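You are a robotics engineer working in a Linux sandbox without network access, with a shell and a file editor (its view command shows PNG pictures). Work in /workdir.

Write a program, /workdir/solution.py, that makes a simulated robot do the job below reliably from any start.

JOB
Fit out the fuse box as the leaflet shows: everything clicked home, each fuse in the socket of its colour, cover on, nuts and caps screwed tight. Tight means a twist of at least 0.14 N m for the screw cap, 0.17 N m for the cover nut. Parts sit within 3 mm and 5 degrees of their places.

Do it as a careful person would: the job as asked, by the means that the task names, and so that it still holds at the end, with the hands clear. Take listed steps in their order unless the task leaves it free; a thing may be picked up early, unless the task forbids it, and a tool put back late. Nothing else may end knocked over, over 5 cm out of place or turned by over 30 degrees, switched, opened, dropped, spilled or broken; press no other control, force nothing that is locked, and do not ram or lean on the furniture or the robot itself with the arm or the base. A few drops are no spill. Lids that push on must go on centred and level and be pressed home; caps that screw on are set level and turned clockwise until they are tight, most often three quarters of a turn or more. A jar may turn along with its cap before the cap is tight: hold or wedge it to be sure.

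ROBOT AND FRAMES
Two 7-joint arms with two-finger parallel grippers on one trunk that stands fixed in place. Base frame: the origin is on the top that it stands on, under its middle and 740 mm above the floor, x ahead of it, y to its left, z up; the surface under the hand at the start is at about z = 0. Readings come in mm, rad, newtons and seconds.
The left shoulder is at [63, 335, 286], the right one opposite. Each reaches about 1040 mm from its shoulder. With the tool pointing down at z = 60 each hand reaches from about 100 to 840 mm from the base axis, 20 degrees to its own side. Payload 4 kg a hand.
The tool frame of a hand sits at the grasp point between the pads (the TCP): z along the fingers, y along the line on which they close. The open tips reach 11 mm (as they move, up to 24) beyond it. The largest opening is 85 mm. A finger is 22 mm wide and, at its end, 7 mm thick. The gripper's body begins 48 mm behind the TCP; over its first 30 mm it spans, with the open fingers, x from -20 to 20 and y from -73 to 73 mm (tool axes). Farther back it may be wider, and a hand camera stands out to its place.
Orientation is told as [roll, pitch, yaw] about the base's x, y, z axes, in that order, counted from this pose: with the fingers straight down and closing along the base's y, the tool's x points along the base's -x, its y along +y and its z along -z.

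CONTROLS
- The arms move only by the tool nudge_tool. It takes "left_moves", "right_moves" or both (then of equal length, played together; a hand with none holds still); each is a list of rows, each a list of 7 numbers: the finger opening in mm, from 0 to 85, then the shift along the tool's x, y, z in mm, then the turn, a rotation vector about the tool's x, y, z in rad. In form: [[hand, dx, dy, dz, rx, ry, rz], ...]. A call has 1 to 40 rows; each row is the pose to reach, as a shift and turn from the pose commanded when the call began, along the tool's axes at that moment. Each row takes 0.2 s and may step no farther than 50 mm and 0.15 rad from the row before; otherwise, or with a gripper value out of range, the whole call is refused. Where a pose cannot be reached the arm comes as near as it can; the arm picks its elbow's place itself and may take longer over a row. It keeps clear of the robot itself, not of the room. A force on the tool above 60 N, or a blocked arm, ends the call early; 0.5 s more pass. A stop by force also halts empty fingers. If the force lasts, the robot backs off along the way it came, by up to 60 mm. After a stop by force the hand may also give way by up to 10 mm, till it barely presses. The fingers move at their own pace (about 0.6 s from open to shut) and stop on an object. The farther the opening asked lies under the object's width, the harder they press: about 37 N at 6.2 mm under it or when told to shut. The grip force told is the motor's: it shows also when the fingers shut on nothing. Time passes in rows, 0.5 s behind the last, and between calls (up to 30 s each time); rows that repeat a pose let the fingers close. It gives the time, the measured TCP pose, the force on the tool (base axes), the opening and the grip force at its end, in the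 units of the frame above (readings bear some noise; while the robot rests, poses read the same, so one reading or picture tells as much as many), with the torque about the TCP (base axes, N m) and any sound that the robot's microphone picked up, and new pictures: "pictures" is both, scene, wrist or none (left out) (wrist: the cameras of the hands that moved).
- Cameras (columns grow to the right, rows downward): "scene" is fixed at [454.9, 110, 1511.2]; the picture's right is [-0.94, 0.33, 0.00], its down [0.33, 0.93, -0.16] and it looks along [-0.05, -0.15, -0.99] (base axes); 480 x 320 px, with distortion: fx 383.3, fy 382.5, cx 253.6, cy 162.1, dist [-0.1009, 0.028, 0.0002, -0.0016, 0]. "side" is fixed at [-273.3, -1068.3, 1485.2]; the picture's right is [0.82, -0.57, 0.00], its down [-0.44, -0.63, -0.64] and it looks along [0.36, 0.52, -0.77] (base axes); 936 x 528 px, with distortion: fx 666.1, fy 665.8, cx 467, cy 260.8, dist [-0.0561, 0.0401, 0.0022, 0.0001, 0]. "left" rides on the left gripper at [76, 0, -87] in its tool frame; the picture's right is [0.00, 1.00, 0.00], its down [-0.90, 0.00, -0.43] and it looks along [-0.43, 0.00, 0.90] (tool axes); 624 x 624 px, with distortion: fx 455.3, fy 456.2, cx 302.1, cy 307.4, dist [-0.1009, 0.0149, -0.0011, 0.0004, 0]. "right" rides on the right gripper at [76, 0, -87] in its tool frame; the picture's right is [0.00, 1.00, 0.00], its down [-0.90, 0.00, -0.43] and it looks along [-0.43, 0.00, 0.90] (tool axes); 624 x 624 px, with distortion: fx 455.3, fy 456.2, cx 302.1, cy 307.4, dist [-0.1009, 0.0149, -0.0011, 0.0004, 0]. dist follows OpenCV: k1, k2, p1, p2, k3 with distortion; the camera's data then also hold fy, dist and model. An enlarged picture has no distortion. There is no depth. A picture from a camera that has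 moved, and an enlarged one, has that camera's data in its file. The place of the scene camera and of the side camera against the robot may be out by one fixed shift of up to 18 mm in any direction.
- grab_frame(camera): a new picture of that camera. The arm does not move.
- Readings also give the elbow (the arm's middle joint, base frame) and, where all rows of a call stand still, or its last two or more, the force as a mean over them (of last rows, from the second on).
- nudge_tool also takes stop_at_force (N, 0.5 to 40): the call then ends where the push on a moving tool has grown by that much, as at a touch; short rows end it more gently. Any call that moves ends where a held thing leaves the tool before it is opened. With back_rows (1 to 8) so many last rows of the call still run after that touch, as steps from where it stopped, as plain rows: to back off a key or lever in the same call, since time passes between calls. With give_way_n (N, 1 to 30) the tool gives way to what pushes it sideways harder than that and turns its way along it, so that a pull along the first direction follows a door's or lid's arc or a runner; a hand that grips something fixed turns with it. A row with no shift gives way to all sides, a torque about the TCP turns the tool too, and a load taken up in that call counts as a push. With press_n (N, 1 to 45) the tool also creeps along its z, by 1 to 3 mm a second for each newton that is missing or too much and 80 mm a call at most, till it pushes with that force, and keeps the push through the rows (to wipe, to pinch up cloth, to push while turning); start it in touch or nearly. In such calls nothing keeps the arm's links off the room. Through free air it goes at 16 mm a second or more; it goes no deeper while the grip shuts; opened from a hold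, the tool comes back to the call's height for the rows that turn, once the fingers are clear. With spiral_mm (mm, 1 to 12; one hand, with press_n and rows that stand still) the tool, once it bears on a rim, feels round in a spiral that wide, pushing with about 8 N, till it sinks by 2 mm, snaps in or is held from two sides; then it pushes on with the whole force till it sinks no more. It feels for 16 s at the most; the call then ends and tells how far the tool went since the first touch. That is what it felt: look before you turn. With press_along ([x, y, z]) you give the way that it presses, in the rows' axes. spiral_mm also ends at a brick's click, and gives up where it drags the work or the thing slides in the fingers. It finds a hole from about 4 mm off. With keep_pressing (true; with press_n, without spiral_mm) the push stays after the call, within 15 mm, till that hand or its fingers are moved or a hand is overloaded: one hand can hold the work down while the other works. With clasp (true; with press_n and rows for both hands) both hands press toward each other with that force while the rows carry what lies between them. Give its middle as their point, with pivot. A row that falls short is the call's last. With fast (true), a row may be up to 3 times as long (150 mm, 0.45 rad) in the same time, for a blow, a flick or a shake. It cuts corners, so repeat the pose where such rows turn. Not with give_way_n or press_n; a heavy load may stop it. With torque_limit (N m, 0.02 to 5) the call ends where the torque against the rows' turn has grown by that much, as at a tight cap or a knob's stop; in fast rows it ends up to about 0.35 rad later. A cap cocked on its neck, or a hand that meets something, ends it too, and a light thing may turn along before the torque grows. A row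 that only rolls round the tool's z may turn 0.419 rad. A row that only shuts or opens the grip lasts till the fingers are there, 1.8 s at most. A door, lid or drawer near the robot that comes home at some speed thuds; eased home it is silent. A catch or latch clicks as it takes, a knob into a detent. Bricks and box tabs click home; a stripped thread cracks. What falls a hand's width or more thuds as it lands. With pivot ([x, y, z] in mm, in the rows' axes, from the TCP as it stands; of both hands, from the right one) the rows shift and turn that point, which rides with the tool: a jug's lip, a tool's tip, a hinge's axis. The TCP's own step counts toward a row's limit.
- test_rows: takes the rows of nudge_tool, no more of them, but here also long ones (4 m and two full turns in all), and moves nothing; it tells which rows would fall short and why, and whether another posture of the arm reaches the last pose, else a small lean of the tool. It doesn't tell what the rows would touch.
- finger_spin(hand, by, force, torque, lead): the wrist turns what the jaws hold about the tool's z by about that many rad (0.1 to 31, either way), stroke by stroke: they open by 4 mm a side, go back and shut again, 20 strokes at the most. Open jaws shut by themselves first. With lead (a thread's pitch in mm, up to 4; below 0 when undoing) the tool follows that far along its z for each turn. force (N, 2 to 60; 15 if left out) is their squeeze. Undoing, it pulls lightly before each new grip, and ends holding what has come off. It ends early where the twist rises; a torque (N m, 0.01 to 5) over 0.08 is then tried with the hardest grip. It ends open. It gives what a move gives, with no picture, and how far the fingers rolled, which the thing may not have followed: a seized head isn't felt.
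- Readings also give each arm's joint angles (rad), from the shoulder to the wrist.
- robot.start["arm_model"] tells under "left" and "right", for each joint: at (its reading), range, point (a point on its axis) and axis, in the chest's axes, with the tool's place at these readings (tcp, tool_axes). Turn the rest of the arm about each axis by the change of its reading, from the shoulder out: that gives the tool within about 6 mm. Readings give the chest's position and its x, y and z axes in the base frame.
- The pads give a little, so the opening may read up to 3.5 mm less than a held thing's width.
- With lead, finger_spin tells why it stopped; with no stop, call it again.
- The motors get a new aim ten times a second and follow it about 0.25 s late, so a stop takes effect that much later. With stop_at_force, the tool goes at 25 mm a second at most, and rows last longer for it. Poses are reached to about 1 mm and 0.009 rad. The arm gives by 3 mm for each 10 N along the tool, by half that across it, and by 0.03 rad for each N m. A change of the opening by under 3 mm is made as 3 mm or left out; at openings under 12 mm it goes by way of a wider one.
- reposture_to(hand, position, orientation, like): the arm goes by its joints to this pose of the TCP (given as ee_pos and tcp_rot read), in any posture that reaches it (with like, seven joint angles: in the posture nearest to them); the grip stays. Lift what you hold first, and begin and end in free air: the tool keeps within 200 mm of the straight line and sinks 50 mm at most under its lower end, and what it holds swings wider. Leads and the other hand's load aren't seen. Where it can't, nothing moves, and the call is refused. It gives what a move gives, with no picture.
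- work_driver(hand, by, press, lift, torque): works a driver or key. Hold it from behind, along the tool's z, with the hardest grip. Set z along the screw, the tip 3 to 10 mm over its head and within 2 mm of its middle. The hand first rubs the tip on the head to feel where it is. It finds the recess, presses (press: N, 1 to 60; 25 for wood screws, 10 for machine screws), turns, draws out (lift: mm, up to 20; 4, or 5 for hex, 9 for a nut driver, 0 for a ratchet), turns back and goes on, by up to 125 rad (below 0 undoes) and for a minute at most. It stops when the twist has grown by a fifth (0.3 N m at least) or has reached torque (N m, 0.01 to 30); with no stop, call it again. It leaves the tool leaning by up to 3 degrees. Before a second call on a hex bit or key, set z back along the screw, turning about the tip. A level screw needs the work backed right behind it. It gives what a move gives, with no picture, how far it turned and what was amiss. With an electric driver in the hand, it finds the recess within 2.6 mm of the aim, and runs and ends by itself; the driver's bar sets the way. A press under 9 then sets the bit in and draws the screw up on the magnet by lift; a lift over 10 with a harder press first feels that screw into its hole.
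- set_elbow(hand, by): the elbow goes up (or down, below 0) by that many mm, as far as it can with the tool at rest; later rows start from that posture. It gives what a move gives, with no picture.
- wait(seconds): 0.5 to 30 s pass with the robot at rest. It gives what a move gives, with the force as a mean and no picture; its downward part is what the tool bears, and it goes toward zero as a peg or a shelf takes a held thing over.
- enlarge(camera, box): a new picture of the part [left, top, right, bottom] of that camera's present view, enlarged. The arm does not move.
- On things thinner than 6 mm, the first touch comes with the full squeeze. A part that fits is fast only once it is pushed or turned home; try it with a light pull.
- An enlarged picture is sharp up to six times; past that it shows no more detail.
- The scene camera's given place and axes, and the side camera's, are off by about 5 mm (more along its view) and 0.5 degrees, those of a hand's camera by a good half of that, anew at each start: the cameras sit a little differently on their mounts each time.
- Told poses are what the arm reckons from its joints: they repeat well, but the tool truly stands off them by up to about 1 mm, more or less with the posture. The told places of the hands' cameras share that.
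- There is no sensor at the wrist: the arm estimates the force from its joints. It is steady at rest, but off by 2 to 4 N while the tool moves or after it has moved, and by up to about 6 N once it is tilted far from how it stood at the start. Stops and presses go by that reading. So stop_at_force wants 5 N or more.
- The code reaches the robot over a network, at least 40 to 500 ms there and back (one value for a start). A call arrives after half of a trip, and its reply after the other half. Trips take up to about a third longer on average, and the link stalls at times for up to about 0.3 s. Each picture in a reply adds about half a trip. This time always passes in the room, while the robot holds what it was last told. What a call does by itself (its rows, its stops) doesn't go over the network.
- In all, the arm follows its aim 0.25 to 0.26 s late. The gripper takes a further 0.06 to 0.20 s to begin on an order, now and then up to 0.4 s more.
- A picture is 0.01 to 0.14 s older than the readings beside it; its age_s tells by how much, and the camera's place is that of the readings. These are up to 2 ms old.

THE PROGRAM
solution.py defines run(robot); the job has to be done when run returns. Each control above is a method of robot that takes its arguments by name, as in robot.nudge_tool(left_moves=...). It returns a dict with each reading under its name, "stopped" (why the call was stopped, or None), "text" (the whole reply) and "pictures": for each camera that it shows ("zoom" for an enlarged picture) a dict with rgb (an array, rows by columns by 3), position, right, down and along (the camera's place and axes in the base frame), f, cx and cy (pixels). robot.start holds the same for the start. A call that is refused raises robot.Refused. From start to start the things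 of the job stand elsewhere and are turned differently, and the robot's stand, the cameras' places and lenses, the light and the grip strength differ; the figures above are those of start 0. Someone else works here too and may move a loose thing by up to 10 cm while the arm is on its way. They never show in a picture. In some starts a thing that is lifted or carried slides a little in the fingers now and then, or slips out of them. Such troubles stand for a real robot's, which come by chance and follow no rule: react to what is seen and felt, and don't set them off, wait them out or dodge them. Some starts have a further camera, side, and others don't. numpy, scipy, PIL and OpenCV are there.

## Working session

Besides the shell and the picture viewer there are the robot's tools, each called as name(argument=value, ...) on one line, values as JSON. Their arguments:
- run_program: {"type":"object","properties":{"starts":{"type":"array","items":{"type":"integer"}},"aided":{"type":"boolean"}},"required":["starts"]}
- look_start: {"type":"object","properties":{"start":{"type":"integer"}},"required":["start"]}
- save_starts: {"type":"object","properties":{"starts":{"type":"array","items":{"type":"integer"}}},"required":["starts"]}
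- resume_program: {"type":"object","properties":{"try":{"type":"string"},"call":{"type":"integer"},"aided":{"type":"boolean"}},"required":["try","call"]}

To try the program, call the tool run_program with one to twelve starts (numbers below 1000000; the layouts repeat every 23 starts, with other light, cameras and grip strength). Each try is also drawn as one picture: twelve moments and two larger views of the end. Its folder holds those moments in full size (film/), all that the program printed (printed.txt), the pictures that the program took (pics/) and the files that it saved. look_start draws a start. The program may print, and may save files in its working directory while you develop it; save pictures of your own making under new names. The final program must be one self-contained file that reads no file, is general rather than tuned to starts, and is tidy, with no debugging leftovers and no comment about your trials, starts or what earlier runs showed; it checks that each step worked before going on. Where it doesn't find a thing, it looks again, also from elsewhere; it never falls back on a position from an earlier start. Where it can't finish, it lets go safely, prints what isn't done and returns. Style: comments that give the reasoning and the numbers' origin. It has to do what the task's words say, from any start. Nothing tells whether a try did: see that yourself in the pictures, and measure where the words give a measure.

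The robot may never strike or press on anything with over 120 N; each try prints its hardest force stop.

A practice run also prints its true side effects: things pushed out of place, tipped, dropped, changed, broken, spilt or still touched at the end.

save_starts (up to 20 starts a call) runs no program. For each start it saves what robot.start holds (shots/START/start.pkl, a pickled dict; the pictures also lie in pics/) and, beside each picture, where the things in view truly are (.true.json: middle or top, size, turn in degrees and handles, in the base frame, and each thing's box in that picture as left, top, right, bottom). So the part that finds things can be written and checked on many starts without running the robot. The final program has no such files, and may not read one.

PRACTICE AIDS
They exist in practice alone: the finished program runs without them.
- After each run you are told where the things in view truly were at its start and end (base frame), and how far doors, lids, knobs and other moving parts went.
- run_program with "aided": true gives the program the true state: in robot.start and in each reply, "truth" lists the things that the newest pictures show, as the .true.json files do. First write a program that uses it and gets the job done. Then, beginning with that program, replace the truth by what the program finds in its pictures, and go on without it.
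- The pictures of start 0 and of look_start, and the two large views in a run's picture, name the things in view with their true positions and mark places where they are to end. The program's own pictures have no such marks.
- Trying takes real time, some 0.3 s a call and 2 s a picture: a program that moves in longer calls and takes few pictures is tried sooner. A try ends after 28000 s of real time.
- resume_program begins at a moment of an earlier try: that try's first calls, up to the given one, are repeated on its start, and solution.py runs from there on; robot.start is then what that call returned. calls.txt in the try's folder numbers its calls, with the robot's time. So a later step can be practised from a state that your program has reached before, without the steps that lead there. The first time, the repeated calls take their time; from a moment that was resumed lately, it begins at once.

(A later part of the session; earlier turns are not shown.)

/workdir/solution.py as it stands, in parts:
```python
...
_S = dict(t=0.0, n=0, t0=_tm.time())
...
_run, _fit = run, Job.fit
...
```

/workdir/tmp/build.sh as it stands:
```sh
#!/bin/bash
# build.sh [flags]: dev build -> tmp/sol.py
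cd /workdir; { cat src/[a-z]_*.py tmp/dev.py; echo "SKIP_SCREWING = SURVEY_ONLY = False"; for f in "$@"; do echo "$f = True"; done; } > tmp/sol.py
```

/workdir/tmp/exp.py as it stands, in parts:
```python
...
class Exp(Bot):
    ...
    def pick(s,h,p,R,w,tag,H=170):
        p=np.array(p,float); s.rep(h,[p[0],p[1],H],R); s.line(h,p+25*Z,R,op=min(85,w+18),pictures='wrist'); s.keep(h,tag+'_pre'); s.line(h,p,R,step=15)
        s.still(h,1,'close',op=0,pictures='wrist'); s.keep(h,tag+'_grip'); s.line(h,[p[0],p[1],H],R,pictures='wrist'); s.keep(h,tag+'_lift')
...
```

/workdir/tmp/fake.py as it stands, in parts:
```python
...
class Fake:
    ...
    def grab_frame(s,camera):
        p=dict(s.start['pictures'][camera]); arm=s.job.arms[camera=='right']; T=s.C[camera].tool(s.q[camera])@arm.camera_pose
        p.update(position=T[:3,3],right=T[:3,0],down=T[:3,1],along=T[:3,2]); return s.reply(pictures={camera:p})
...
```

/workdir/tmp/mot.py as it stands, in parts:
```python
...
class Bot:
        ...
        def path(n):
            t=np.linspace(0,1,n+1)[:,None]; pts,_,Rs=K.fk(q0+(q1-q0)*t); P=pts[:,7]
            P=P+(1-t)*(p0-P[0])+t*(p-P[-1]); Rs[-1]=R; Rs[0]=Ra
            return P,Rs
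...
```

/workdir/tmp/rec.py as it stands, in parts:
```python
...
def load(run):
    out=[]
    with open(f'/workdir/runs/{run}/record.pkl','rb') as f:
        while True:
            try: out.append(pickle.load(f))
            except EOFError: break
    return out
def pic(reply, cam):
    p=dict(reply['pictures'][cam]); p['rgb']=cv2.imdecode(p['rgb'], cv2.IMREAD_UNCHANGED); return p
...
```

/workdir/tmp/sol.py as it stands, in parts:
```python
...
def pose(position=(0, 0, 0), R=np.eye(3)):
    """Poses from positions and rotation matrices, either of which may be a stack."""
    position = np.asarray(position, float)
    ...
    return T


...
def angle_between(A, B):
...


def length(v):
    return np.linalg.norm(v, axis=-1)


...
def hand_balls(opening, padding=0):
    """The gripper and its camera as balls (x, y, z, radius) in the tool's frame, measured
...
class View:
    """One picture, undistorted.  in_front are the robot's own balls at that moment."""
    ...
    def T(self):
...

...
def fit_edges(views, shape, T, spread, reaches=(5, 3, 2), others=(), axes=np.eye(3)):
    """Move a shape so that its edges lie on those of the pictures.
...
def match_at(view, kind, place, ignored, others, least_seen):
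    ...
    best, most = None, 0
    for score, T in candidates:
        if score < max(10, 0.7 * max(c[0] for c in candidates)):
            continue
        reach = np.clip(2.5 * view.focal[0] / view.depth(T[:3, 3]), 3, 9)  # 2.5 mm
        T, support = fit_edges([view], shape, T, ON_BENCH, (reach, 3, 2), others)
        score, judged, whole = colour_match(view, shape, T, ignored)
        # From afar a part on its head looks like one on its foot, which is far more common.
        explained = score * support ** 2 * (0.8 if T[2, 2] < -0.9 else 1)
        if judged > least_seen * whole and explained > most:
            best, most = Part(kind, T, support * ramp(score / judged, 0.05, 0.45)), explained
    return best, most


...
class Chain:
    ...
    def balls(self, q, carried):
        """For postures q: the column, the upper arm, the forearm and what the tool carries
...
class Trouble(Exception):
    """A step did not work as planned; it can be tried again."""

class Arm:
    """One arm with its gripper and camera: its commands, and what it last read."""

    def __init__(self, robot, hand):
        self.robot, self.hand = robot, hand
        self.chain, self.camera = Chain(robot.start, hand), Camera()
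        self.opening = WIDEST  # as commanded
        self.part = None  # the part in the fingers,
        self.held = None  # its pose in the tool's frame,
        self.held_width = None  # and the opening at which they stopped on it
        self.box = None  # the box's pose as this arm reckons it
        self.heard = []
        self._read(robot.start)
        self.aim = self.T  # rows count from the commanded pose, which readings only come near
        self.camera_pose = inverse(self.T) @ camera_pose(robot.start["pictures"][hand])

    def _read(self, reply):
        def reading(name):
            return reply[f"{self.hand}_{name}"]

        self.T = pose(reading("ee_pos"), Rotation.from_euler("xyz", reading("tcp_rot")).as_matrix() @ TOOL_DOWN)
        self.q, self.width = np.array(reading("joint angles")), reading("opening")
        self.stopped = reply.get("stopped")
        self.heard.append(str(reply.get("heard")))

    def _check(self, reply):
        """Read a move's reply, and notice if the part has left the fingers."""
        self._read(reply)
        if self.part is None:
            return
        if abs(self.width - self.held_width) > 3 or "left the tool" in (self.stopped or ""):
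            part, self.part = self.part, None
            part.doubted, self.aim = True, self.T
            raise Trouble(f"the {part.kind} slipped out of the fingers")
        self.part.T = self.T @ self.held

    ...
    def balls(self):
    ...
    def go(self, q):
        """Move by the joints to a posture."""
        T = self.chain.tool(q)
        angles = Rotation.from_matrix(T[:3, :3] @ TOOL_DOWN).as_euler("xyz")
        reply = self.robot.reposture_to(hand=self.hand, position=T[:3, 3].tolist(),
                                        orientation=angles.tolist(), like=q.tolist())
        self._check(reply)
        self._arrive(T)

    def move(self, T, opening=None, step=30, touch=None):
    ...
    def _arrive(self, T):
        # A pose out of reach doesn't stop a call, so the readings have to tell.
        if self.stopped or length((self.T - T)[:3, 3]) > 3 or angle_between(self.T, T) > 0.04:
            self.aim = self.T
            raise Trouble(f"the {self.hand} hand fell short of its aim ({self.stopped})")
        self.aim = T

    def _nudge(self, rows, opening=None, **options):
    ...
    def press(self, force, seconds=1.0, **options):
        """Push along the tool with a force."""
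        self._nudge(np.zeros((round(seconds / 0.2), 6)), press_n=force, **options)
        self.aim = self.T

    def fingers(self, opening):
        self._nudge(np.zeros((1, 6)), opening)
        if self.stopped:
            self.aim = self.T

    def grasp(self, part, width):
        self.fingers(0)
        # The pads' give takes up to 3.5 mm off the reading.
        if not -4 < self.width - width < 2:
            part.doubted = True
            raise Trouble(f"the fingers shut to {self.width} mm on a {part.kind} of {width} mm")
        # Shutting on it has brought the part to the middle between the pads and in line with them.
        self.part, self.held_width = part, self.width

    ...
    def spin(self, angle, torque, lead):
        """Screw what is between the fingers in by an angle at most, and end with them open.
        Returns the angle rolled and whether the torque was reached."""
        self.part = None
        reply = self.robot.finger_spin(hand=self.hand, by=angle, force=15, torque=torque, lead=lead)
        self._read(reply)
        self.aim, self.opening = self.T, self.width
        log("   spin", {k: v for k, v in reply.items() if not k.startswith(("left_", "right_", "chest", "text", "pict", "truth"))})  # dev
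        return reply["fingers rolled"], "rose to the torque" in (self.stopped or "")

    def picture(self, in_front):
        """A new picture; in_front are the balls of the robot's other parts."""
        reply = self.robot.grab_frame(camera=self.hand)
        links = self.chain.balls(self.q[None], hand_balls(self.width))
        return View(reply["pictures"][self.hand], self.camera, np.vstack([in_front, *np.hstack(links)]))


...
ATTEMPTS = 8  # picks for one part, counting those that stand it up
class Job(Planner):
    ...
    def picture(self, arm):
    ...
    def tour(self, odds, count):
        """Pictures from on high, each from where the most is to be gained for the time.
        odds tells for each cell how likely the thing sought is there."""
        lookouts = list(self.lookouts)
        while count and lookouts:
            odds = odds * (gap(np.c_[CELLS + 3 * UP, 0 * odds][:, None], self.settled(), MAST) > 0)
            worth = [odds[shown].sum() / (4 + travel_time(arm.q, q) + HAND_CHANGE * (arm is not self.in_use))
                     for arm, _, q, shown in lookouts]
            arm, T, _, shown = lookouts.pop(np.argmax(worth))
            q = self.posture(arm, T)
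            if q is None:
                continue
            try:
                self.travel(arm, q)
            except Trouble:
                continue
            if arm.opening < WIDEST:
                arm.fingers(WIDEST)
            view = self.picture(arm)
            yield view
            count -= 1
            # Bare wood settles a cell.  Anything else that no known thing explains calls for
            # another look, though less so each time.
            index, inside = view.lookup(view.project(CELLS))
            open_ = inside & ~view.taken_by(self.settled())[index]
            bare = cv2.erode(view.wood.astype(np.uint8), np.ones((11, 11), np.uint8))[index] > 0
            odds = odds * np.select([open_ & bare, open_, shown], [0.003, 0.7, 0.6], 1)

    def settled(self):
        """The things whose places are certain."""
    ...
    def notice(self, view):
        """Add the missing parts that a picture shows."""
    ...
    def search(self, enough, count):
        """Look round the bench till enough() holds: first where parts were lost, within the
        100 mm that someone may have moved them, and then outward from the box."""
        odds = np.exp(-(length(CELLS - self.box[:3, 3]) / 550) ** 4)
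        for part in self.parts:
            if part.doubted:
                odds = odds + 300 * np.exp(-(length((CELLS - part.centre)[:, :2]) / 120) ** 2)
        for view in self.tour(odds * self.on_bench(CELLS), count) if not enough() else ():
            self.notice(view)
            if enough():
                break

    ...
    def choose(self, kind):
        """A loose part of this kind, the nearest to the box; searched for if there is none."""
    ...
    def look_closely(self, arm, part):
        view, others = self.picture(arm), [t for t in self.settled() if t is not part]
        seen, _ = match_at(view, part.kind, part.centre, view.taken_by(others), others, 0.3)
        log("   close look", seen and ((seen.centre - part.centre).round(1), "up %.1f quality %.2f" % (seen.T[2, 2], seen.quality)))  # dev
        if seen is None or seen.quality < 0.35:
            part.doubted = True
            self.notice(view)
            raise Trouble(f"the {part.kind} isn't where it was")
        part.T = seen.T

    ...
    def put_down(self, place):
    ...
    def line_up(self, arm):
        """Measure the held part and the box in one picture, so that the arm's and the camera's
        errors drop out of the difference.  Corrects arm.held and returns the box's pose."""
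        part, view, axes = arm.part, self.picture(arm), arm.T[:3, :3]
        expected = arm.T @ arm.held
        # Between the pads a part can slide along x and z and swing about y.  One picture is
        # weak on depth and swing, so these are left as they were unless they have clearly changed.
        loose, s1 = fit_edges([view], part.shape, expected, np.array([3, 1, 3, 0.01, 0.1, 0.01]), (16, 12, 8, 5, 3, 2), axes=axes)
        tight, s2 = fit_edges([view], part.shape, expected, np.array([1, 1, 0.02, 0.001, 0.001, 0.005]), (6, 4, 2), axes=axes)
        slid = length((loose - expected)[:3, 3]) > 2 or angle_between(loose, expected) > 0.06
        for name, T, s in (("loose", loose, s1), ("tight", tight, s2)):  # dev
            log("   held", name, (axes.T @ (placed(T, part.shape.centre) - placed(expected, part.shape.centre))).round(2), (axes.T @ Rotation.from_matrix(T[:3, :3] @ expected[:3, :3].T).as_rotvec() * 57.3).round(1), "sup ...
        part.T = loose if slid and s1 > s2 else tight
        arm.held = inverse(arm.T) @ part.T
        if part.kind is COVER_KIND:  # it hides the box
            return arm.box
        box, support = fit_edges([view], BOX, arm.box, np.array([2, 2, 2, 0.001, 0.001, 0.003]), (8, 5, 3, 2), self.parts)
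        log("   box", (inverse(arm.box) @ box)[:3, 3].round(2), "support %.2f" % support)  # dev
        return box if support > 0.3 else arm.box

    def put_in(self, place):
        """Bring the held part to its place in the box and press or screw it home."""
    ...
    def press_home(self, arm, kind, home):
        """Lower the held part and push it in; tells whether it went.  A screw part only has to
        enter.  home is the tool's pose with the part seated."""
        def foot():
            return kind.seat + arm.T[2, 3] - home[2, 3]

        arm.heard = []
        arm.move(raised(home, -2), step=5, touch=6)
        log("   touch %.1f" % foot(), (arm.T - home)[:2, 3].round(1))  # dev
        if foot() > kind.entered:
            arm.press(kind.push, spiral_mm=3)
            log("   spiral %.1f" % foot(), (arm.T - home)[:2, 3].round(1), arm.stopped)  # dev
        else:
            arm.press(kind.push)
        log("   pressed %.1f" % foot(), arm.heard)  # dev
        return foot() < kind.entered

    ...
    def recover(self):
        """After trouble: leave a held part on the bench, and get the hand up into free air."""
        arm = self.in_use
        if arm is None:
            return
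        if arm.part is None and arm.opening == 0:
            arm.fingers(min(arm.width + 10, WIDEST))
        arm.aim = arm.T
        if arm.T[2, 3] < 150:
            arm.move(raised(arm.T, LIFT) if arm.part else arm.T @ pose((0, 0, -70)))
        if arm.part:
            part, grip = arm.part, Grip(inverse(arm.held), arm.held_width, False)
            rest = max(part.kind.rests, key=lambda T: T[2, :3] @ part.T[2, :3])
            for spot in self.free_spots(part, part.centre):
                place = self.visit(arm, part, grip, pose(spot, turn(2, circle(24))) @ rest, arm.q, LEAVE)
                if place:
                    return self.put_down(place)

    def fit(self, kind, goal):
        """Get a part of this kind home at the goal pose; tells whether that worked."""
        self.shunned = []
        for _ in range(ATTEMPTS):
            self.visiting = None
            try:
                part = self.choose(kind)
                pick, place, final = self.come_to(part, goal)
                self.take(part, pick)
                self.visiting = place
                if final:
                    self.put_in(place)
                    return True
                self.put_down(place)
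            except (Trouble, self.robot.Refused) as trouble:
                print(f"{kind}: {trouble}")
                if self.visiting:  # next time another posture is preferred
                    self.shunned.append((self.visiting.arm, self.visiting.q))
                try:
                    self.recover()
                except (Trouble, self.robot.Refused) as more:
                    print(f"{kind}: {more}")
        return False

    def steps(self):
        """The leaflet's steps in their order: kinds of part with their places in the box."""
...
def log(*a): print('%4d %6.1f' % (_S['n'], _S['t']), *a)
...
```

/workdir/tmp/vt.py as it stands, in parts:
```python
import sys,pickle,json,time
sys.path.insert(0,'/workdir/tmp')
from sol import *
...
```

```bash
cd /workdir; python - <<'E'
import sys; sys.path.insert(0,'tmp')
from rec import *
rec=load('015_start1')
for i in (52,53,54,55): print(i,rec[i][2]['text'],'\n', [k for k in rec[i][2] if not k.startswith(('left','right'))],'\n')
E
grep -n "press" -A3 runs/010_start0/printed.txt | cut -c1-260 | head -70
```

```text
52 time_s: 130.1
left_ee_pos: [465.5, 328.4, 1122.1]
left_tcp_rot: [2.04, 0.073, -1.534]
left_force: [-0.1, 3.0, 1.4]
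left_wrist_torque: [0.34, 0.03, -0.56]
left_opening: 85.1
left_finger_force: 0.1
left_joint angles: [0.056, -0.051, 0.044, 0.546, 0.016, 0.606, -1.494]
left_elbow: [39.1, 337.1, 706.0]
right_ee_pos: [345.1, 72.5, 51.6]
right_tcp_rot: [0.002, -0.007, -0.264]
right_force: [0.5, 1.2, 0.3]
right_wrist_torque: [-0.23, -0.5, -0.07]
right_opening: 24.8
right_finger_force: 34.2
right_joint angles: [0.942, 0.74, -0.019, 1.676, 0.028, 0.721, 1.899]
right_elbow: [230.8, -104.2, 595.9]
right joints allow a turn about the tool's z of: [5.934, -1.92]
chest position: [-0.1, 0.0, 285.6]
chest axes: [[1.0, 0.0, 0.0], [0.0, 1.0, 0.0], [0.0, 0.0, 1.0]]
stopped in row 4 (right hand): the force on the tool changed by as much as was asked; the commanded pose now lies on the row's line, as far along as the tool got 
 ['stopped', 'text', 'time_s', 'chest position', 'chest axes', 'stopped in row 4 (right hand)', 'pictures'] 

53 time_s: 131.6
left_ee_pos: [465.1, 328.3, 1122.1]
left_tcp_rot: [2.04, 0.073, -1.534]
left_force: [-0.1, 3.0, 1.3]
left_mean force: [-0.13, 3.02, 1.41]
left_wrist_torque: [0.31, 0.0, -0.54]
left_opening: 85.1
left_finger_force: 0.0
left_joint angles: [0.056, -0.051, 0.044, 0.546, 0.016, 0.606, -1.494]
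left_elbow: [39.1, 337.1, 706.0]
right_ee_pos: [345.4, 72.8, 49.1]
right_tcp_rot: [0.002, -0.01, -0.265]
right_force: [-4.8, -9.6, 32.2]
right_mean force: [-3.07, -6.51, 23.15]
right_wrist_torque: [-0.29, -0.12, -0.08]
right_opening: 24.8
right_finger_force: 33.6
right_joint angles: [0.944, 0.745, -0.021, 1.677, 0.035, 0.714, 1.892]
right_elbow: [232.0, -102.1, 595.4]
right joints allow a turn about the tool's z of: [5.934, -2.094]
chest position: [-0.2, 0.0, 285.6]
chest axes: [[1.0, 0.0, 0.0003], [0.0, 1.0, 0.0001], [-0.0003, -0.0001, 1.0]]
heard: snap 
 ['stopped', 'text', 'time_s', 'chest position', 'chest axes', 'heard', 'pictures'] 

54 time_s: 133.0
left_ee_pos: [465.4, 328.3, 1121.9]
left_tcp_rot: [2.04, 0.073, -1.534]
left_force: [-0.3, 2.9, 1.7]
left_mean force: [-0.45, 2.93, 1.65]
left_wrist_torque: [0.29, 0.08, -0.52]
left_opening: 85.1
left_finger_force: 0.0
left_joint angles: [0.056, -0.051, 0.044, 0.546, 0.016, 0.606, -1.494]
left_elbow: [39.1, 337.1, 706.0]
right_ee_pos: [345.2, 72.7, 49.1]
right_tcp_rot: [0.002, -0.01, -0.265]
right_force: [-1.3, 0.4, 2.6]
right_mean force: [-1.07, 0.24, 2.76]
right_wrist_torque: [-0.08, -0.17, -0.1]
right_opening: 33.1
right_finger_force: 0.0
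right_joint angles: [0.942, 0.745, -0.023, 1.679, 0.037, 0.714, 1.888]
right_elbow: [232.0, -102.1, 595.4]
right joints allow a turn about the tool's z of: [5.934, -1.92]
chest position: [-0.1, 0.0, 285.6]
chest axes: [[1.0, 0.0, 0.0], [0.0, 1.0, 0.0], [0.0, 0.0, 1.0]] 
 ['stopped', 'text', 'time_s', 'chest position', 'chest axes', 'pictures'] 

55 time_s: 134.4
left_ee_pos: [465.4, 328.3, 1121.9]
left_tcp_rot: [2.04, 0.073, -1.534]
left_force: [-0.4, 2.9, 1.7]
left_wrist_torque: [0.29, 0.07, -0.52]
left_opening: 85.1
left_finger_force: 0.0
left_joint angles: [0.056, -0.051, 0.044, 0.546, 0.016, 0.606, -1.494]
left_elbow: [39.1, 337.1, 706.0]
right_ee_pos: [343.1, 72.7, 144.1]
right_tcp_rot: [0.004, -0.01, -0.265]
right_force: [-1.0, -0.8, 1.2]
right_wrist_torque: [0.27, -0.24, 0.01]
right_opening: 33.7
right_finger_force: 0.1
right_joint angles: [0.929, 0.592, -0.052, 1.597, 0.047, 0.948, 1.878]
right_elbow: [205.0, -144.9, 635.2]
right joints allow a turn about the tool's z of: [5.934, -1.92]
chest position: [-0.1, 0.0, 285.6]
chest axes: [[1.0, 0.0, 0.0], [0.0, 1.0, 0.0], [0.0, 0.0, 1.0]] 
 ['stopped', 'text', 'time_s', 'chest position', 'chest axes', 'pictures'] 

24:61.2/76 press {'press_n': 8} l [324.8, -138.5, 39.9] [-0.005, 0.0, 3.14] F [2.6, -0.6, 2.9] op 0.0 30.1 sw -1  {'stops so far': '1, the hardest at 60 N'}
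25:62.7/77 press {'press_n': 14} l [324.9, -138.4, 39.9] [-0.004, 0.0, 3.14] F [-0.4, 3.8, 13.5] op 0.0 29.4 sw -1  {'stops so far': '1, the hardest at 60 N'}
26:64.2/79 press {'press_n': 20} l [324.8, -138.4, 39.9] [-0.002, 0.0, 3.14] F [-1.3, 5.8, 18.9] op 0.0 29.3 sw -1  {'stops so far': '1, the hardest at 60 N'}
27:65.6/81 press {'press_n': 30} l [324.8, -138.4, 39.8] [0.002, 0.0, 3.14] F [-3.4, 9.5, 29.0] op 0.0 29.3 sw -1  {'stops so far': '1, the hardest at 60 N'}
28-68.8/85 open l [324.6, -137.9, 39.3] [0.005, -0.002, 3.142] F [0.6, 0.2, -1.0] op 22.8 0.0 sw -1  {'stops so far': '1, the hardest at 60 N'}
29-70.7/88 line l [324.3, -139.5, 154.7] [-0.002, -0.002, 3.142] F [0.1, -1.6, 0.8] op 24.5 0.1 sw -1  {'stops so far': '1, the hardest at 60 N'}
30-76.3/92 rep l [379.9, 300.5, 300.0] [0.004, -0.002, 2.501] F [0.4, -2.0, -0.6] op 24.5 0.1 sw -1  {'stops so far': '1, the hardest at 60 N'}
--
41:102.5/128 press {'press_n': 10} r [324.7, 23.2, 93.6] [0.002, 0.0, -1.573] F [-1.2, -0.3, 9.5] op 44.9 37.1 sw 2  {'stops so far': '1, the hardest at 60 N'}
42:103.9/130 press {'press_n': 20} r [324.9, 24.0, 92.5] [0.002, -0.003, -1.573] F [-2.7, -1.4, 17.7] op 44.9 36.6 sw 2  {'heard': 'snap', 'stops so far': '1, the hardest at 60 N'}
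43:105.4/132 press {'press_n': 30} r [324.9, 23.9, 92.5] [0.002, 0.0, -1.573] F [-4.4, -5.3, 28.4] op 44.9 36.9 sw 2  {'stops so far': '1, the hardest at 60 N'}
44:106.9/134 press {'press_n': 40} r [324.8, 24.5, 88.0] [0.003, 0.005, -1.571] F [-5.0, -4.8, 32.8] op 44.9 36.5 sw 2  {'stops so far': '1, the hardest at 60 N'}
45-109.1/138 open r [324.7, 24.5, 87.9] [0.003, 0.005, -1.571] F [-0.7, -0.2, 1.7] op 55.3 0.0 sw 2  {'stops so far': '1, the hardest at 60 N'}
46-110.4/140 line r [324.7, 22.6, 184.0] [0.002, 0.0, -1.571] F [-0.6, 0.0, 0.6] op 55.3 0.1 sw 2  {'stops so far': '1, the hardest at 60 N'}
47-114.1/144 rep r [340.3, -336.3, 200.3] [0.002, -0.002, -1.571] F [-0.9, 0.4, 0.8] op 55.3 0.2 sw 1  {'stops so far': '1, the hardest at 60 N'}
--
57:129.7/167 press {'press_n': 20} r [440.8, -6.0, 82.4] [0.002, 0.003, -1.571] F [-4.5, -3.2, 14.6] op 0.0 26.7 sw 3  {'stops so far': '1, the hardest at 60 N'}
58-136.1/176 open r [441.1, -6.0, 83.9] [0.0, 0.007, -1.571] F [-1.1, -0.6, 3.8] op 10.9 0.0 sw 3  {'stops so far': '1, the hardest at 60 N'}
59-137.7/179 line r [445.9, -1.1, 93.9] [-0.019, -0.005, -1.576] F [1.5, 3.6, 15.4] op 33.2 2.2 sw 4 stopped in row 3 (right hand): the arm was blocked (hand on something outside); the commanded pose is now the measured one {'stops so far': '2, the hardest at 
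60-140.9/183 rep r [379.5, -399.9, 250.2] [0.0, 0.0, -2.499] F [-0.8, -0.3, 2.4] op 31.3 0.1 sw 1  {'stops so far': '2, the hardest at 60 N'}
--
71:161.4/210 press {'press_n': 10} l [384.5, -35.6, 73.6] [0.002, 0.0, 1.572] F [-0.3, -2.2, 1.5] op 0.0 27.3 sw -3  {'stops so far': '2, the hardest at 60 N'}
72:162.9/212 press {'press_n': 20} l [383.8, -35.4, 54.3] [0.002, 0.0, 1.572] F [0.1, -2.9, 0.5] op 0.0 27.3 sw -3  {'stops so far': '2, the hardest at 60 N'}
73:164.3/214 press {'press_n': 30} l [384.7, -35.2, 46.4] [-0.002, 0.0, 1.573] F [-5.6, 3.4, 28.4] op 0.0 26.7 sw -3  {'stops so far': '2, the hardest at 60 N'}
74-166.4/218 open l [384.6, -34.9, 46.6] [0.002, -0.002, 1.573] F [-1.5, -2.6, 0.8] op 24.0 0.1 sw -3  {'stops so far': '2, the hardest at 60 N'}
75-168.1/221 line l [384.2, -35.4, 206.5] [0.0, 0.0, 1.573] F [0.4, -2.0, 1.0] op 24.0 0.0 sw -4  {'stops so far': '2, the hardest at 60 N'}
76-170.3/223 rep l [198.6, 15.5, 200.5] [0.0, 0.0, 1.573] F [2.0, -1.9, -0.3] op 24.0 0.1 sw -2  {'stops so far': '2, the hardest at 60 N'}
--
86:183.8/248 press {'press_n': 8} l [392.3, 74.4, 105.8] [0.004, -0.002, 2.4] F [-2.8, -0.8, 9.3] op 24.5 36.7 sw -2  {'stops so far': '2, the hardest at 60 N'}
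87-206.7/272 spin l [391.0, 73.5, 103.0] [0.008, 0.0, 1.88] F [0.2, -2.8, 2.2] op 0.0 30.2 sw -8 the grip shut on nothing {'stops so far': '2, the hardest at 60 N', 'fingers rolled': 3.665, 'strokes': 2}
88-209.1/276 spin l [391.0, 73.5, 103.0] [0.008, 0.0, 1.88] F [0.2, -2.9, 2.2] op 0.0 29.5 sw -8 the jaws are shut, and hold nothing {'stops so far': '2, the hardest at 60 N', 'fingers rolled': 0.0, 'strokes': 0}
89-time_s: 209.1
--
127:234.7/311 press {'press_n': 8} r [440.7, -6.0, 110.0] [0.002, -0.002, 3.138] F [-1.5, -0.5, 9.1] op 33.7 36.1 sw 2  {'stops so far': '2, the hardest at 60 N'}
128-298.2/372 spin r [441.1, -6.0, 104.8] [0.007, -0.011, 0.346] F [-1.5, 1.4, 0.6] op 50.0 0.0 sw -28  {'stops so far': '2, the hardest at 60 N', 'fingers rolled': 15.359, 'strokes': 6}
129-335.0/407 spin r [441.2, -6.4, 103.5] [-0.009, 0.011, -3.135] F [-1.1, 0.2, 1.3] op 49.1 0.1 sw 1 the twist at the wrist rose to the torque asked for {'stops so far': '2, the hardest at 60 N', 'fingers rolled': 3.368, 'strokes': 4}
130-336.2/410 open r [441.2, -6.4, 103.4] [-0.009, 0.011, -3.135] F [-1.1, 0.4, 1.2] op 49.1 0.1 sw 1  {'stops so far': '2, the hardest at 60 N'}
```

```bash
cd /workdir; cat > tmp/replay.py <<'E'
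"""replay(run, upto, path): run a solution on recorded replies up to (and incl.) call `upto`; returns (module, job, frames)."""
import sys, importlib.util, io, contextlib
sys.path.insert(0,'/workdir/tmp')
from rec import *
class Stop(BaseException): pass
class Replay:
    class Refused(Exception): pass
    def __init__(s, rec, upto, S): s.rec, s.upto, s.i, s.S = rec, upto, 0, S; s.start = s.full(rec[0][2])
    def full(s, r):
        r = dict(r); r['pictures'] = {c: pic(r, c) for c in r['pictures']}; return r
    def __getattr__(s, name):
        def call(**k):
            s.i += 1; s.S._S['n'] = s.i
            if s.i > s.upto or s.i >= len(s.rec): raise Stop()
            n, kk, r = s.rec[s.i]
            if n != name: print('MISMATCH', s.i, n, name); raise Stop()
            if isinstance(r, str): raise s.Refused(r)
            s.S._S['t'] = r.get('time_s', s.S._S['t'])
            return s.full(r)
        return call
def module(path):
    spec = importlib.util.spec_from_file_location('sol', path); S = importlib.util.module_from_spec(spec); sys.modules['sol'] = S; spec.loader.exec_module(S); return S
def replay(run, upto, path=None, quiet=True):
    S = module(path or f'/workdir/runs/{run}/solution.py'); rec = load(run); R = Replay(rec, upto, S)
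    frames = {}
    with contextlib.redirect_stdout(io.StringIO()) if quiet else contextlib.nullcontext():
        try: S._run(R)
        except Stop:
            tb = sys.exc_info()[2]
            while tb: frames[tb.tb_frame.f_code.co_name] = dict(tb.tb_frame.f_locals); tb = tb.tb_next
    job = frames.get('run', {}).get('job')
    return S, job, frames, R
E
cat tmp/vt.py; python - <<'E'
import sys; sys.path.insert(0,'/workdir/tmp')
from replay import *
import time; t=time.time()
S,job,fr,R=replay('015_start1',50); print(time.time()-t, list(fr))
arm=job.arms[1]
print(arm.T, arm.aim, fr['put_in']['home'], arm.held, arm.box, fr['put_in']['goal'],sep='\n')
E
```

```text
import sys,pickle,json,time
sys.path.insert(0,'/workdir/tmp')
from sol import *
np.set_printoptions(precision=2,suppress=True,linewidth=170)
def rpy(r): return Rotation.from_euler('xyz',r).as_matrix()@TOOL_DOWN
def handballs(p,R,op):
    b=hand_balls(op); return np.c_[placed(pose(p,R),b[:,:3]),b[:,3]]
def startview(n,h,cam=None):
    st=pickle.load(open(f'/workdir/shots/{n}/start.pkl','rb'))
    return View(st['pictures'][h],cam or Camera(),handballs(st[h+'_ee_pos'],rpy(st[h+'_tcp_rot']),85))
def shotview(s,cam=None): return View(s['pic'],cam or Camera(),handballs(*s['pose'],s['opening']))
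PAL=np.array([[0,0,255],[0,255,0],[255,0,0],[0,220,255],[255,255,255],[120,0,120]])
def classim(v):
    im=(v.maps[:6,...,None]*PAL[:,None,None]).max(0); im[v.wood]=np.maximum(im[v.wood],[20,50,70]); return im.astype(np.uint8)
def draw(v,things,k=1,mask=True):
    im=np.clip(v.smooth[:,:,::-1],0,255).astype(np.uint8).copy()
    if mask:
        c,_=cv2.findContours(v.blocked,cv2.RETR_LIST,cv2.CHAIN_APPROX_NONE); cv2.drawContours(im,c,-1,(0,255,0),1)
    im=cv2.resize(im,None,fx=k,fy=k,interpolation=cv2.INTER_CUBIC)
    for t in things:
        P=placed(t.T,t.shape.outline(placed(inverse(t.T),v.eye))[0]); P=P[v.unhidden(P,things)]
        for u in ((v.project(P)+.5)*k-.5).round().astype(int): im[u[1]:u[1]+1+(k>1),u[0]:u[0]+1+(k>1)]=(255,0,255)
        if hasattr(t,'kind'): u=(v.project(t.centre)*k).astype(int); cv2.putText(im,'%s %.2f'%(t.kind.name[:9],t.quality),(int(u[0])-20,int(u[1])-14*k),0,.42,(255,255,0),1)
    return im
def sheet(ims,nc,sz=None,out='/workdir/tmp/m.png'):
    if sz: ims=[cv2.resize(i,(sz,sz),interpolation=cv2.INTER_AREA) for i in ims]
    ims=list(ims)+[ims[0]*0]*(-len(ims)%nc); cv2.imwrite(out,np.vstack([np.hstack(ims[i:i+nc]) for i in range(0,len(ims),nc)]))
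21.495413780212402 ['replay', 'run', '_fit2', 'fit', 'put_in', 'move', '_nudge', 'call']
[[ -0.97   0.26   0.   345.2 ]
 [  0.26   0.97   0.    71.3 ]
 [ -0.     0.    -1.    65.  ]
 [  0.     0.     0.     1.  ]]
[[ -0.97   0.26   0.   345.63]
 [  0.26   0.97   0.    71.35]
 [  0.     0.    -1.    64.8 ]
 [  0.     0.     0.     1.  ]]
[[ -0.97   0.26   0.01 343.97]
 [  0.26   0.97   0.    73.32]
 [ -0.01   0.    -1.    51.12]
 [  0.     0.     0.     1.  ]]
[[-1.   -0.   -0.01 -1.57]
 [-0.    1.    0.   -1.21]
 [ 0.01  0.   -1.   34.34]
 [ 0.    0.    0.    1.  ]]
[[ -0.     1.     0.   325.43]
 [ -1.    -0.     0.    13.42]
 [  0.     0.     1.     0.  ]
 [  0.     0.     0.     1.  ]]
[[  0.26  -0.97   0.   -58.  ]
 [  0.97   0.26   0.    20.  ]
 [  0.     0.     1.    16.6 ]
 [  0.     0.     0.     1.  ]]
```

```bash
cd /workdir; cat > tmp/rv.py <<'E'
import sys; sys.path.insert(0,'/workdir/tmp')
from rec import *
# rv.py run call call ... -> tmp/m.png
rec=load(sys.argv[1]); ims=[]
for c in map(int,sys.argv[2:]):
    r=rec[c][2]; cam=list(r['pictures'])[0]; im=pic(r,cam)['rgb'][:,:,::-1].copy(); im=cv2.resize(im,(624,624)); cv2.putText(im,str(c),(5,20),0,.7,(0,255,255),2); ims.append(im)
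nc=min(len(ims),2 if len(ims)<5 else 3)
if nc==3: ims=[cv2.resize(i,(480,480),interpolation=cv2.INTER_AREA) for i in ims]
ims+= [ims[0]*0]*(-len(ims)%nc); cv2.imwrite('/workdir/tmp/m.png',np.vstack([np.hstack(ims[i:i+nc]) for i in range(0,len(ims),nc)]))
E
python tmp/rv.py 015_start1 44 50 59 74
```

```text
(no output)
```

View /workdir/tmp/m.png

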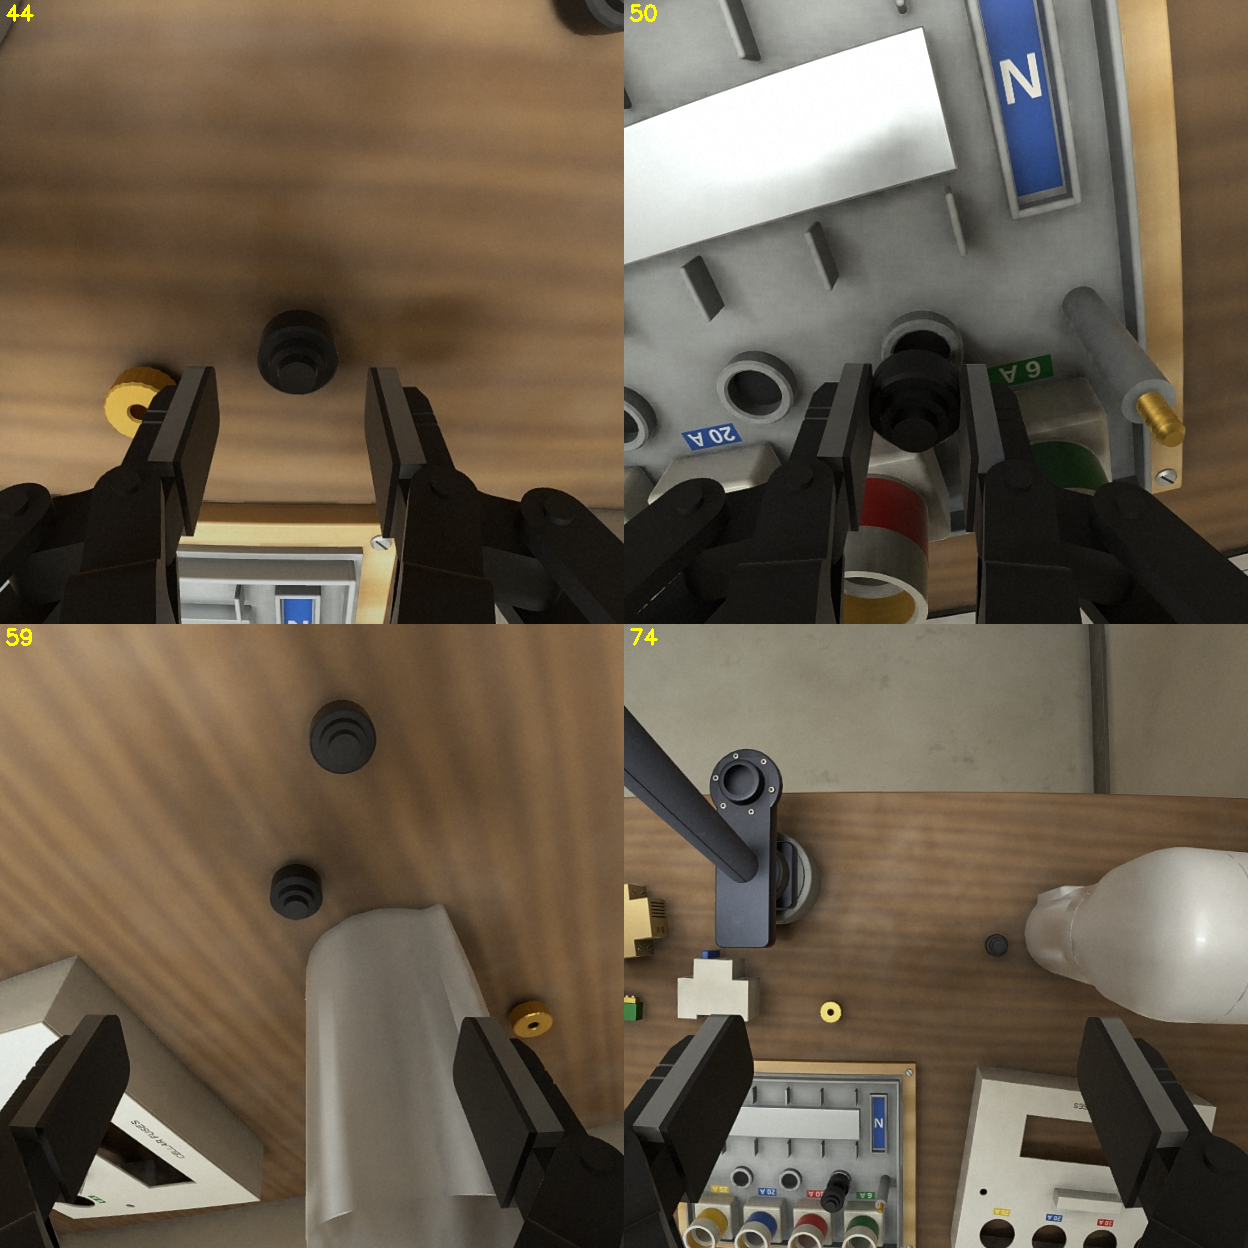

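```bash
cd /workdir; python - <<'E'
import re
def sub(f,a,b,n=1):
    s=open(f).read(); assert s.count(a)>=1,(f,a); open(f,'w').write(s.replace(a,b) if n==0 else s.replace(a,b,n))
g='src/g_arm.py'
sub(g,'''        self.aim = self.T  # rows count from the commanded pose, which readings only come near
''','''        self.aim = self.T  # rows count from the commanded pose, which readings only come near
        self.adrift = False  # if the commanded pose is only roughly known, as after a push
''')
sub(g,'''        self.q, self.width = np.array(reading("joint angles")), reading("opening")
''','''        self.q, self.width = np.array(reading("joint angles")), reading("opening")
        self.force = np.array(reading("force"))
''')
sub(g,'''            part.doubted, self.aim = True, self.T
            raise''','''            part.doubted = True
            self.lose_aim()
            raise''')
sub(g,'''        self._check(reply)
        self._arrive(T)
''','''        self.adrift = False
        self._check(reply)
        self._arrive(T)
''')
sub(g,'''            self.aim = self.T
            return True
''','''            self.lose_aim()
            return True
''')
sub(g,'''        # A pose out of reach doesn't stop a call, so the readings have to tell.
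        if self.stopped or length((self.T - T)[:3, 3]) > 3 or angle_between(self.T, T) > 0.04:
            self.aim = self.T
            raise Trouble(f"the {self.hand} hand fell short of its aim ({self.stopped})")
        self.aim = T
''','''        # Neither a pose out of reach nor a mild bump stops a call, so the readings have to tell.
        slack = 6 if self.adrift else 1
        if self.stopped or length((self.T - T)[:3, 3]) > 3 * slack or angle_between(self.T, T) > 0.04 * slack:
            self.lose_aim()
            raise Trouble(f"the {self.hand} hand fell short of its aim ({self.stopped})")
        self.aim, self.adrift = self.T if self.adrift else T, False

    def lose_aim(self):
        """Reckon the commanded pose anew: it lies as far beyond the measured one as the arm
        has given.  The next move through free air will show it exactly."""
        self.aim, self.adrift = pose(-GIVE * self.force * (length(self.force) > 8)) @ self.T, True
''')
sub(g,'''press_n=force, **options)
        self.aim = self.T
''','''press_n=force, **options)
        self.lose_aim()
''')
sub(g,'''        if self.stopped:
            self.aim = self.T
''','''        if self.stopped:
            self.lose_aim()
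''')
sub(g,'''        self.aim, self.opening = self.T, self.width
''','''        self.opening = self.width
        self.lose_aim()
''')
sub(g,'''class Arm:''','''GIVE = 0.3  # mm that an arm gives for each newton


class Arm:''')
j='src/i_job.py'
sub(j,'''        arm.aim = arm.T
        if arm.T[2, 3] < 150''','''        if arm.T[2, 3] < 150''')
sub(j,'''        view, others = self.picture(arm), [t for t in self.settled() if t is not part]
''','''        # The robot's outline is drawn generously, and would blot out a part that stands by its foot.
        view, others = arm.picture(), [t for t in self.settled() if t is not part]
''')
sub(j,'''            self.notice(view)
            raise Trouble(f"the {part.kind} isn't where it was")''','''            self.notice(self.picture(arm))
            raise Trouble(f"the {part.kind} isn't where it was")''')
sub(j,'''        view = self.picture(arm)
        part.T, support = fit_edges([view], part.shape, pick.at''','''        view = arm.picture()
        part.T, support = fit_edges([view], part.shape, pick.at''')
sub(g,'''    def picture(self, in_front):
        """A new picture; in_front are the balls of the robot's other parts."""
        reply = self.robot.grab_frame(camera=self.hand)
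        links = self.chain.balls(self.q[None], hand_balls(self.width))
        return View(reply["pictures"][self.hand], self.camera, np.vstack([in_front, *np.hstack(links)]))
''','''    def picture(self, rest_of_robot=None):
        """A new picture, with the hand masked out; or the whole robot, if its other balls are given."""
        reply = self.robot.grab_frame(camera=self.hand)
        links = self.chain.balls(self.q[None], hand_balls(self.width))
        in_front = links[3][0] if rest_of_robot is None else np.vstack([rest_of_robot, *np.hstack(links)])
        return View(reply["pictures"][self.hand], self.camera, in_front)
''')
sub(j,'''        slid = length((loose - expected)[:3, 3]) > 2 or angle_between(loose, expected) > 0.06
''','''        slid = length((loose - expected)[:3, 3]) > 4 or angle_between(loose, expected) > 0.06
''')
sub(j,'''        for _ in range(ATTEMPTS):
            self.visiting = None
            try:
                part = self.choose(kind)''','''        for _ in range(ATTEMPTS):
            part = self.visiting = None
            try:
                if self.in_use and self.in_use.part:
                    self.recover()
                part = self.choose(kind)''')
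sub(j,'''                    self.put_in(place)
                    return True
                self.put_down(place)
''','''                    self.put_in(place)
                else:
                    self.put_down(place)
''')
sub(j,'''                    print(f"{kind}: {more}")
        return False''','''                    print(f"{kind}: {more}")
            if part and part.installed:
                return True
        return False''')
sub(j,'''                    return self.put_down(place)
''','''                    return self.put_down(place)
            raise Trouble(f"there is no room to put the {part.kind} down")
''')
sub(j,'''        log("   touch %.1f" % foot(), (arm.T - home)[:2, 3].round(1))  # dev''','''        log("   touch %.1f" % foot(), (arm.T - home)[:2, 3].round(1), "grip", arm.held_width)  # dev''')
sub(j,'''        log("   pressed %.1f" % foot(), arm.heard)  # dev''','''        log("   pressed %.1f" % foot(), (arm.T - home)[:2, 3].round(1), arm.force, arm.heard)  # dev''')
v='src/d_vision.py'
sub(v,'''        explained = score * support ** 2 * (0.8 if T[2, 2] < -0.9 else 1)''','''        explained = score * support ** 2 * (1 if T[2, 2] > -0.9 else 0.8 if length(ray) < 300 else 0.4)''')
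E
bash tmp/build.sh SKIP_SCREWING && cp tmp/sol.py solution.py && python -c "import ast;ast.parse(open('solution.py').read())"
```

```text
(no output)
```

run_program(starts=[1])

```text
start 1: the program ran to its end; ended at 426 s after 219 calls; force stops 0; side effects: none; picture: runs/016_start1/film.png
truly, at the start (base frame, mm): bottle fuse middle [477.0, -1.0, 25.0], turned -14.0 degrees; bottle fuse middle [552.0, -402.0, 25.0], turned 10.0 degrees; bottle fuse middle [270.0, -346.0, 25.0], turned -57.0 degrees; bottle fuse middle [234.0, -238.0, 25.0], turned 129.0 degrees; fuse box cover middle [334.0, 345.0, 35.0], turned -98.0 degrees; screw cap middle [470.0, -251.0, 17.0], turned -18.0 degrees; screw cap middle [543.0, -245.0, 17.0], turned -65.0 degrees; screw cap middle [291.0, -255.0, 17.0], turned 175.0 degrees; screw cap middle [618.0, -273.0, 17.0], turned 108.0 degrees; main switch middle [162.0, -415.0, 18.0], turned -24.0 degrees; earth-leakage breaker middle [118.0, -64.0, 18.0], turned 179.0 degrees; staircase timer middle [473.0, -492.0, 18.0], turned -67.0 degrees; bell transformer middle [47.0, -171.0, 18.0], turned 97.0 degrees; neutral bar middle [480.0, -383.0, 7.0], turned -71.0 degrees; earth bar middle [149.0, -202.0, 7.0], turned 177.0 degrees; cable grommet middle [73.0, 250.0, 13.0], turned 44.0 degrees
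truly, at the end (base frame, mm): bottle fuse middle [477.0, -1.0, 25.0], turned -14.0 degrees; bottle fuse middle [552.0, -402.0, 25.0], turned 10.0 degrees; bottle fuse middle [270.0, -346.0, 25.0], turned -57.0 degrees; bottle fuse middle [234.0, -238.0, 25.0], turned 129.0 degrees; fuse box cover middle [334.0, 345.0, 35.0], turned -98.0 degrees; screw cap middle [470.0, -251.0, 17.0], turned -18.0 degrees; screw cap middle [543.0, -245.0, 17.0], turned -65.0 degrees; screw cap middle [291.0, -255.0, 17.0], turned 175.0 degrees; screw cap middle [618.0, -273.0, 17.0], turned 108.0 degrees; main switch middle [162.0, -415.0, 18.0], turned -24.0 degrees; earth-leakage breaker middle [118.0, -64.0, 18.0], turned 179.0 degrees; staircase timer middle [473.0, -492.0, 18.0], turned -67.0 degrees; bell transformer middle [47.0, -171.0, 18.0], turned 97.0 degrees; neutral bar middle [499.0, -338.0, 7.0], turned -60.0 degrees; earth bar middle [275.0, -88.0, 30.0], turned 90.0 degrees; cable grommet middle [345.0, -43.0, 30.0], turned 53.0 degrees
 bar looks different from each side
 173  332.1   plan right [ 500. -340.    0.] lean 45 45 opening 80.0 cost 25.9 20.9
 176  338.0    close look (array([4.9, 2.1, 0.2]), 'up -0.0 quality 0.42')
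 176  338.0   plan right [ 320. -460.    0.] lean 30 60 opening 80.0 cost 10.5 22.5
 179  342.4    close look (array([-5.3, -2.1, -0.1]), 'up -0.0 quality 0.94')
 179  342.4   plan right [ 500. -340.    0.] lean 45 45 opening 80.0 cost 23.2 20.9
 182  346.6    close look (array([5.9, 2.4, 0.1]), 'up -0.0 quality 0.58')
 182  346.6   plan right [ 320. -460.    0.] lean 30 60 opening 80.0 cost 10.5 22.5
 185  350.6    close look (array([-4.1, -1.3, -0. ]), 'up -0.0 quality 0.78')
neutral bar: the neutral bar looks different from each side
 186  352.7   plan right [ 500. -340.    0.] lean 45 45 opening 80.0 cost 27.3 24.8
neutral bar: the right arm finds no clear way
 186  352.7   plan right [ 500. -340.    0.] lean 45 45 opening 80.0 cost 32.7 20.3
 190  363.1    close look (array([-1.5, -3. ,  0.1]), 'up -0.0 quality 0.70')
 190  363.1   plan right [ 500. -340.    0.] lean 45 45 opening 80.0 cost 30.5 20.3
 192  365.7    last look [ 0.8  1.1 -0.1] 0.054 support 0.57 colour -0.07
neutral bar: the neutral bar has been moved
 197  374.1    found neutral bar [ 503. -339.    7.] up -0.0 quality 0.78
 197  374.1   plan right [ 320. -460.    0.] lean 30 60 opening 80.0 cost 18.5 23.4
 201  382.9    close look (array([-5.3, -2.4, -0.1]), 'up -0.0 quality 0.96')
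 201  382.9   plan right [ 500. -340.    0.] lean 45 45 opening 80.0 cost 33.9 21.3
 205  392.8    close look (array([-0.1, -2.8,  0.1]), 'up -0.0 quality 0.66')
 205  392.8   plan right [ 500. -340.    0.] lean 45 45 opening 80.0 cost 30.1 21.3
 207  395.5    last look [0.5 2.  0.1] 0.038 support 0.51 colour -0.07
neutral bar: the neutral bar has been moved
 211  405.1    found neutral bar [ 500. -341.    7.] up 0.0 quality 0.78
 211  405.1   plan right [ 500. -340.    0.] lean 45 45 opening 80.0 cost 35.8 18.3
 216  422.4    close look (array([-0.1, -1. ,  0.1]), 'up -0.0 quality 0.72')
 216  422.4   plan right [ 500. -340.    0.] lean 45 45 opening 80.0 cost 28.3 18.3
 218  424.9    last look [ 0.6  1.3 -0.1] 0.032 support 0.77 colour -0.21
neutral bar: the neutral bar has been moved
Not done: neutral bar, main switch, earth-leakage breaker, timer, bell transformer, green fuse, red fuse, blue fuse, yellow fuse, cover, nut, nut, cap, cap, cap, cap
Not done: the right arm finds no clear way
 219  426.4 END real 476
```

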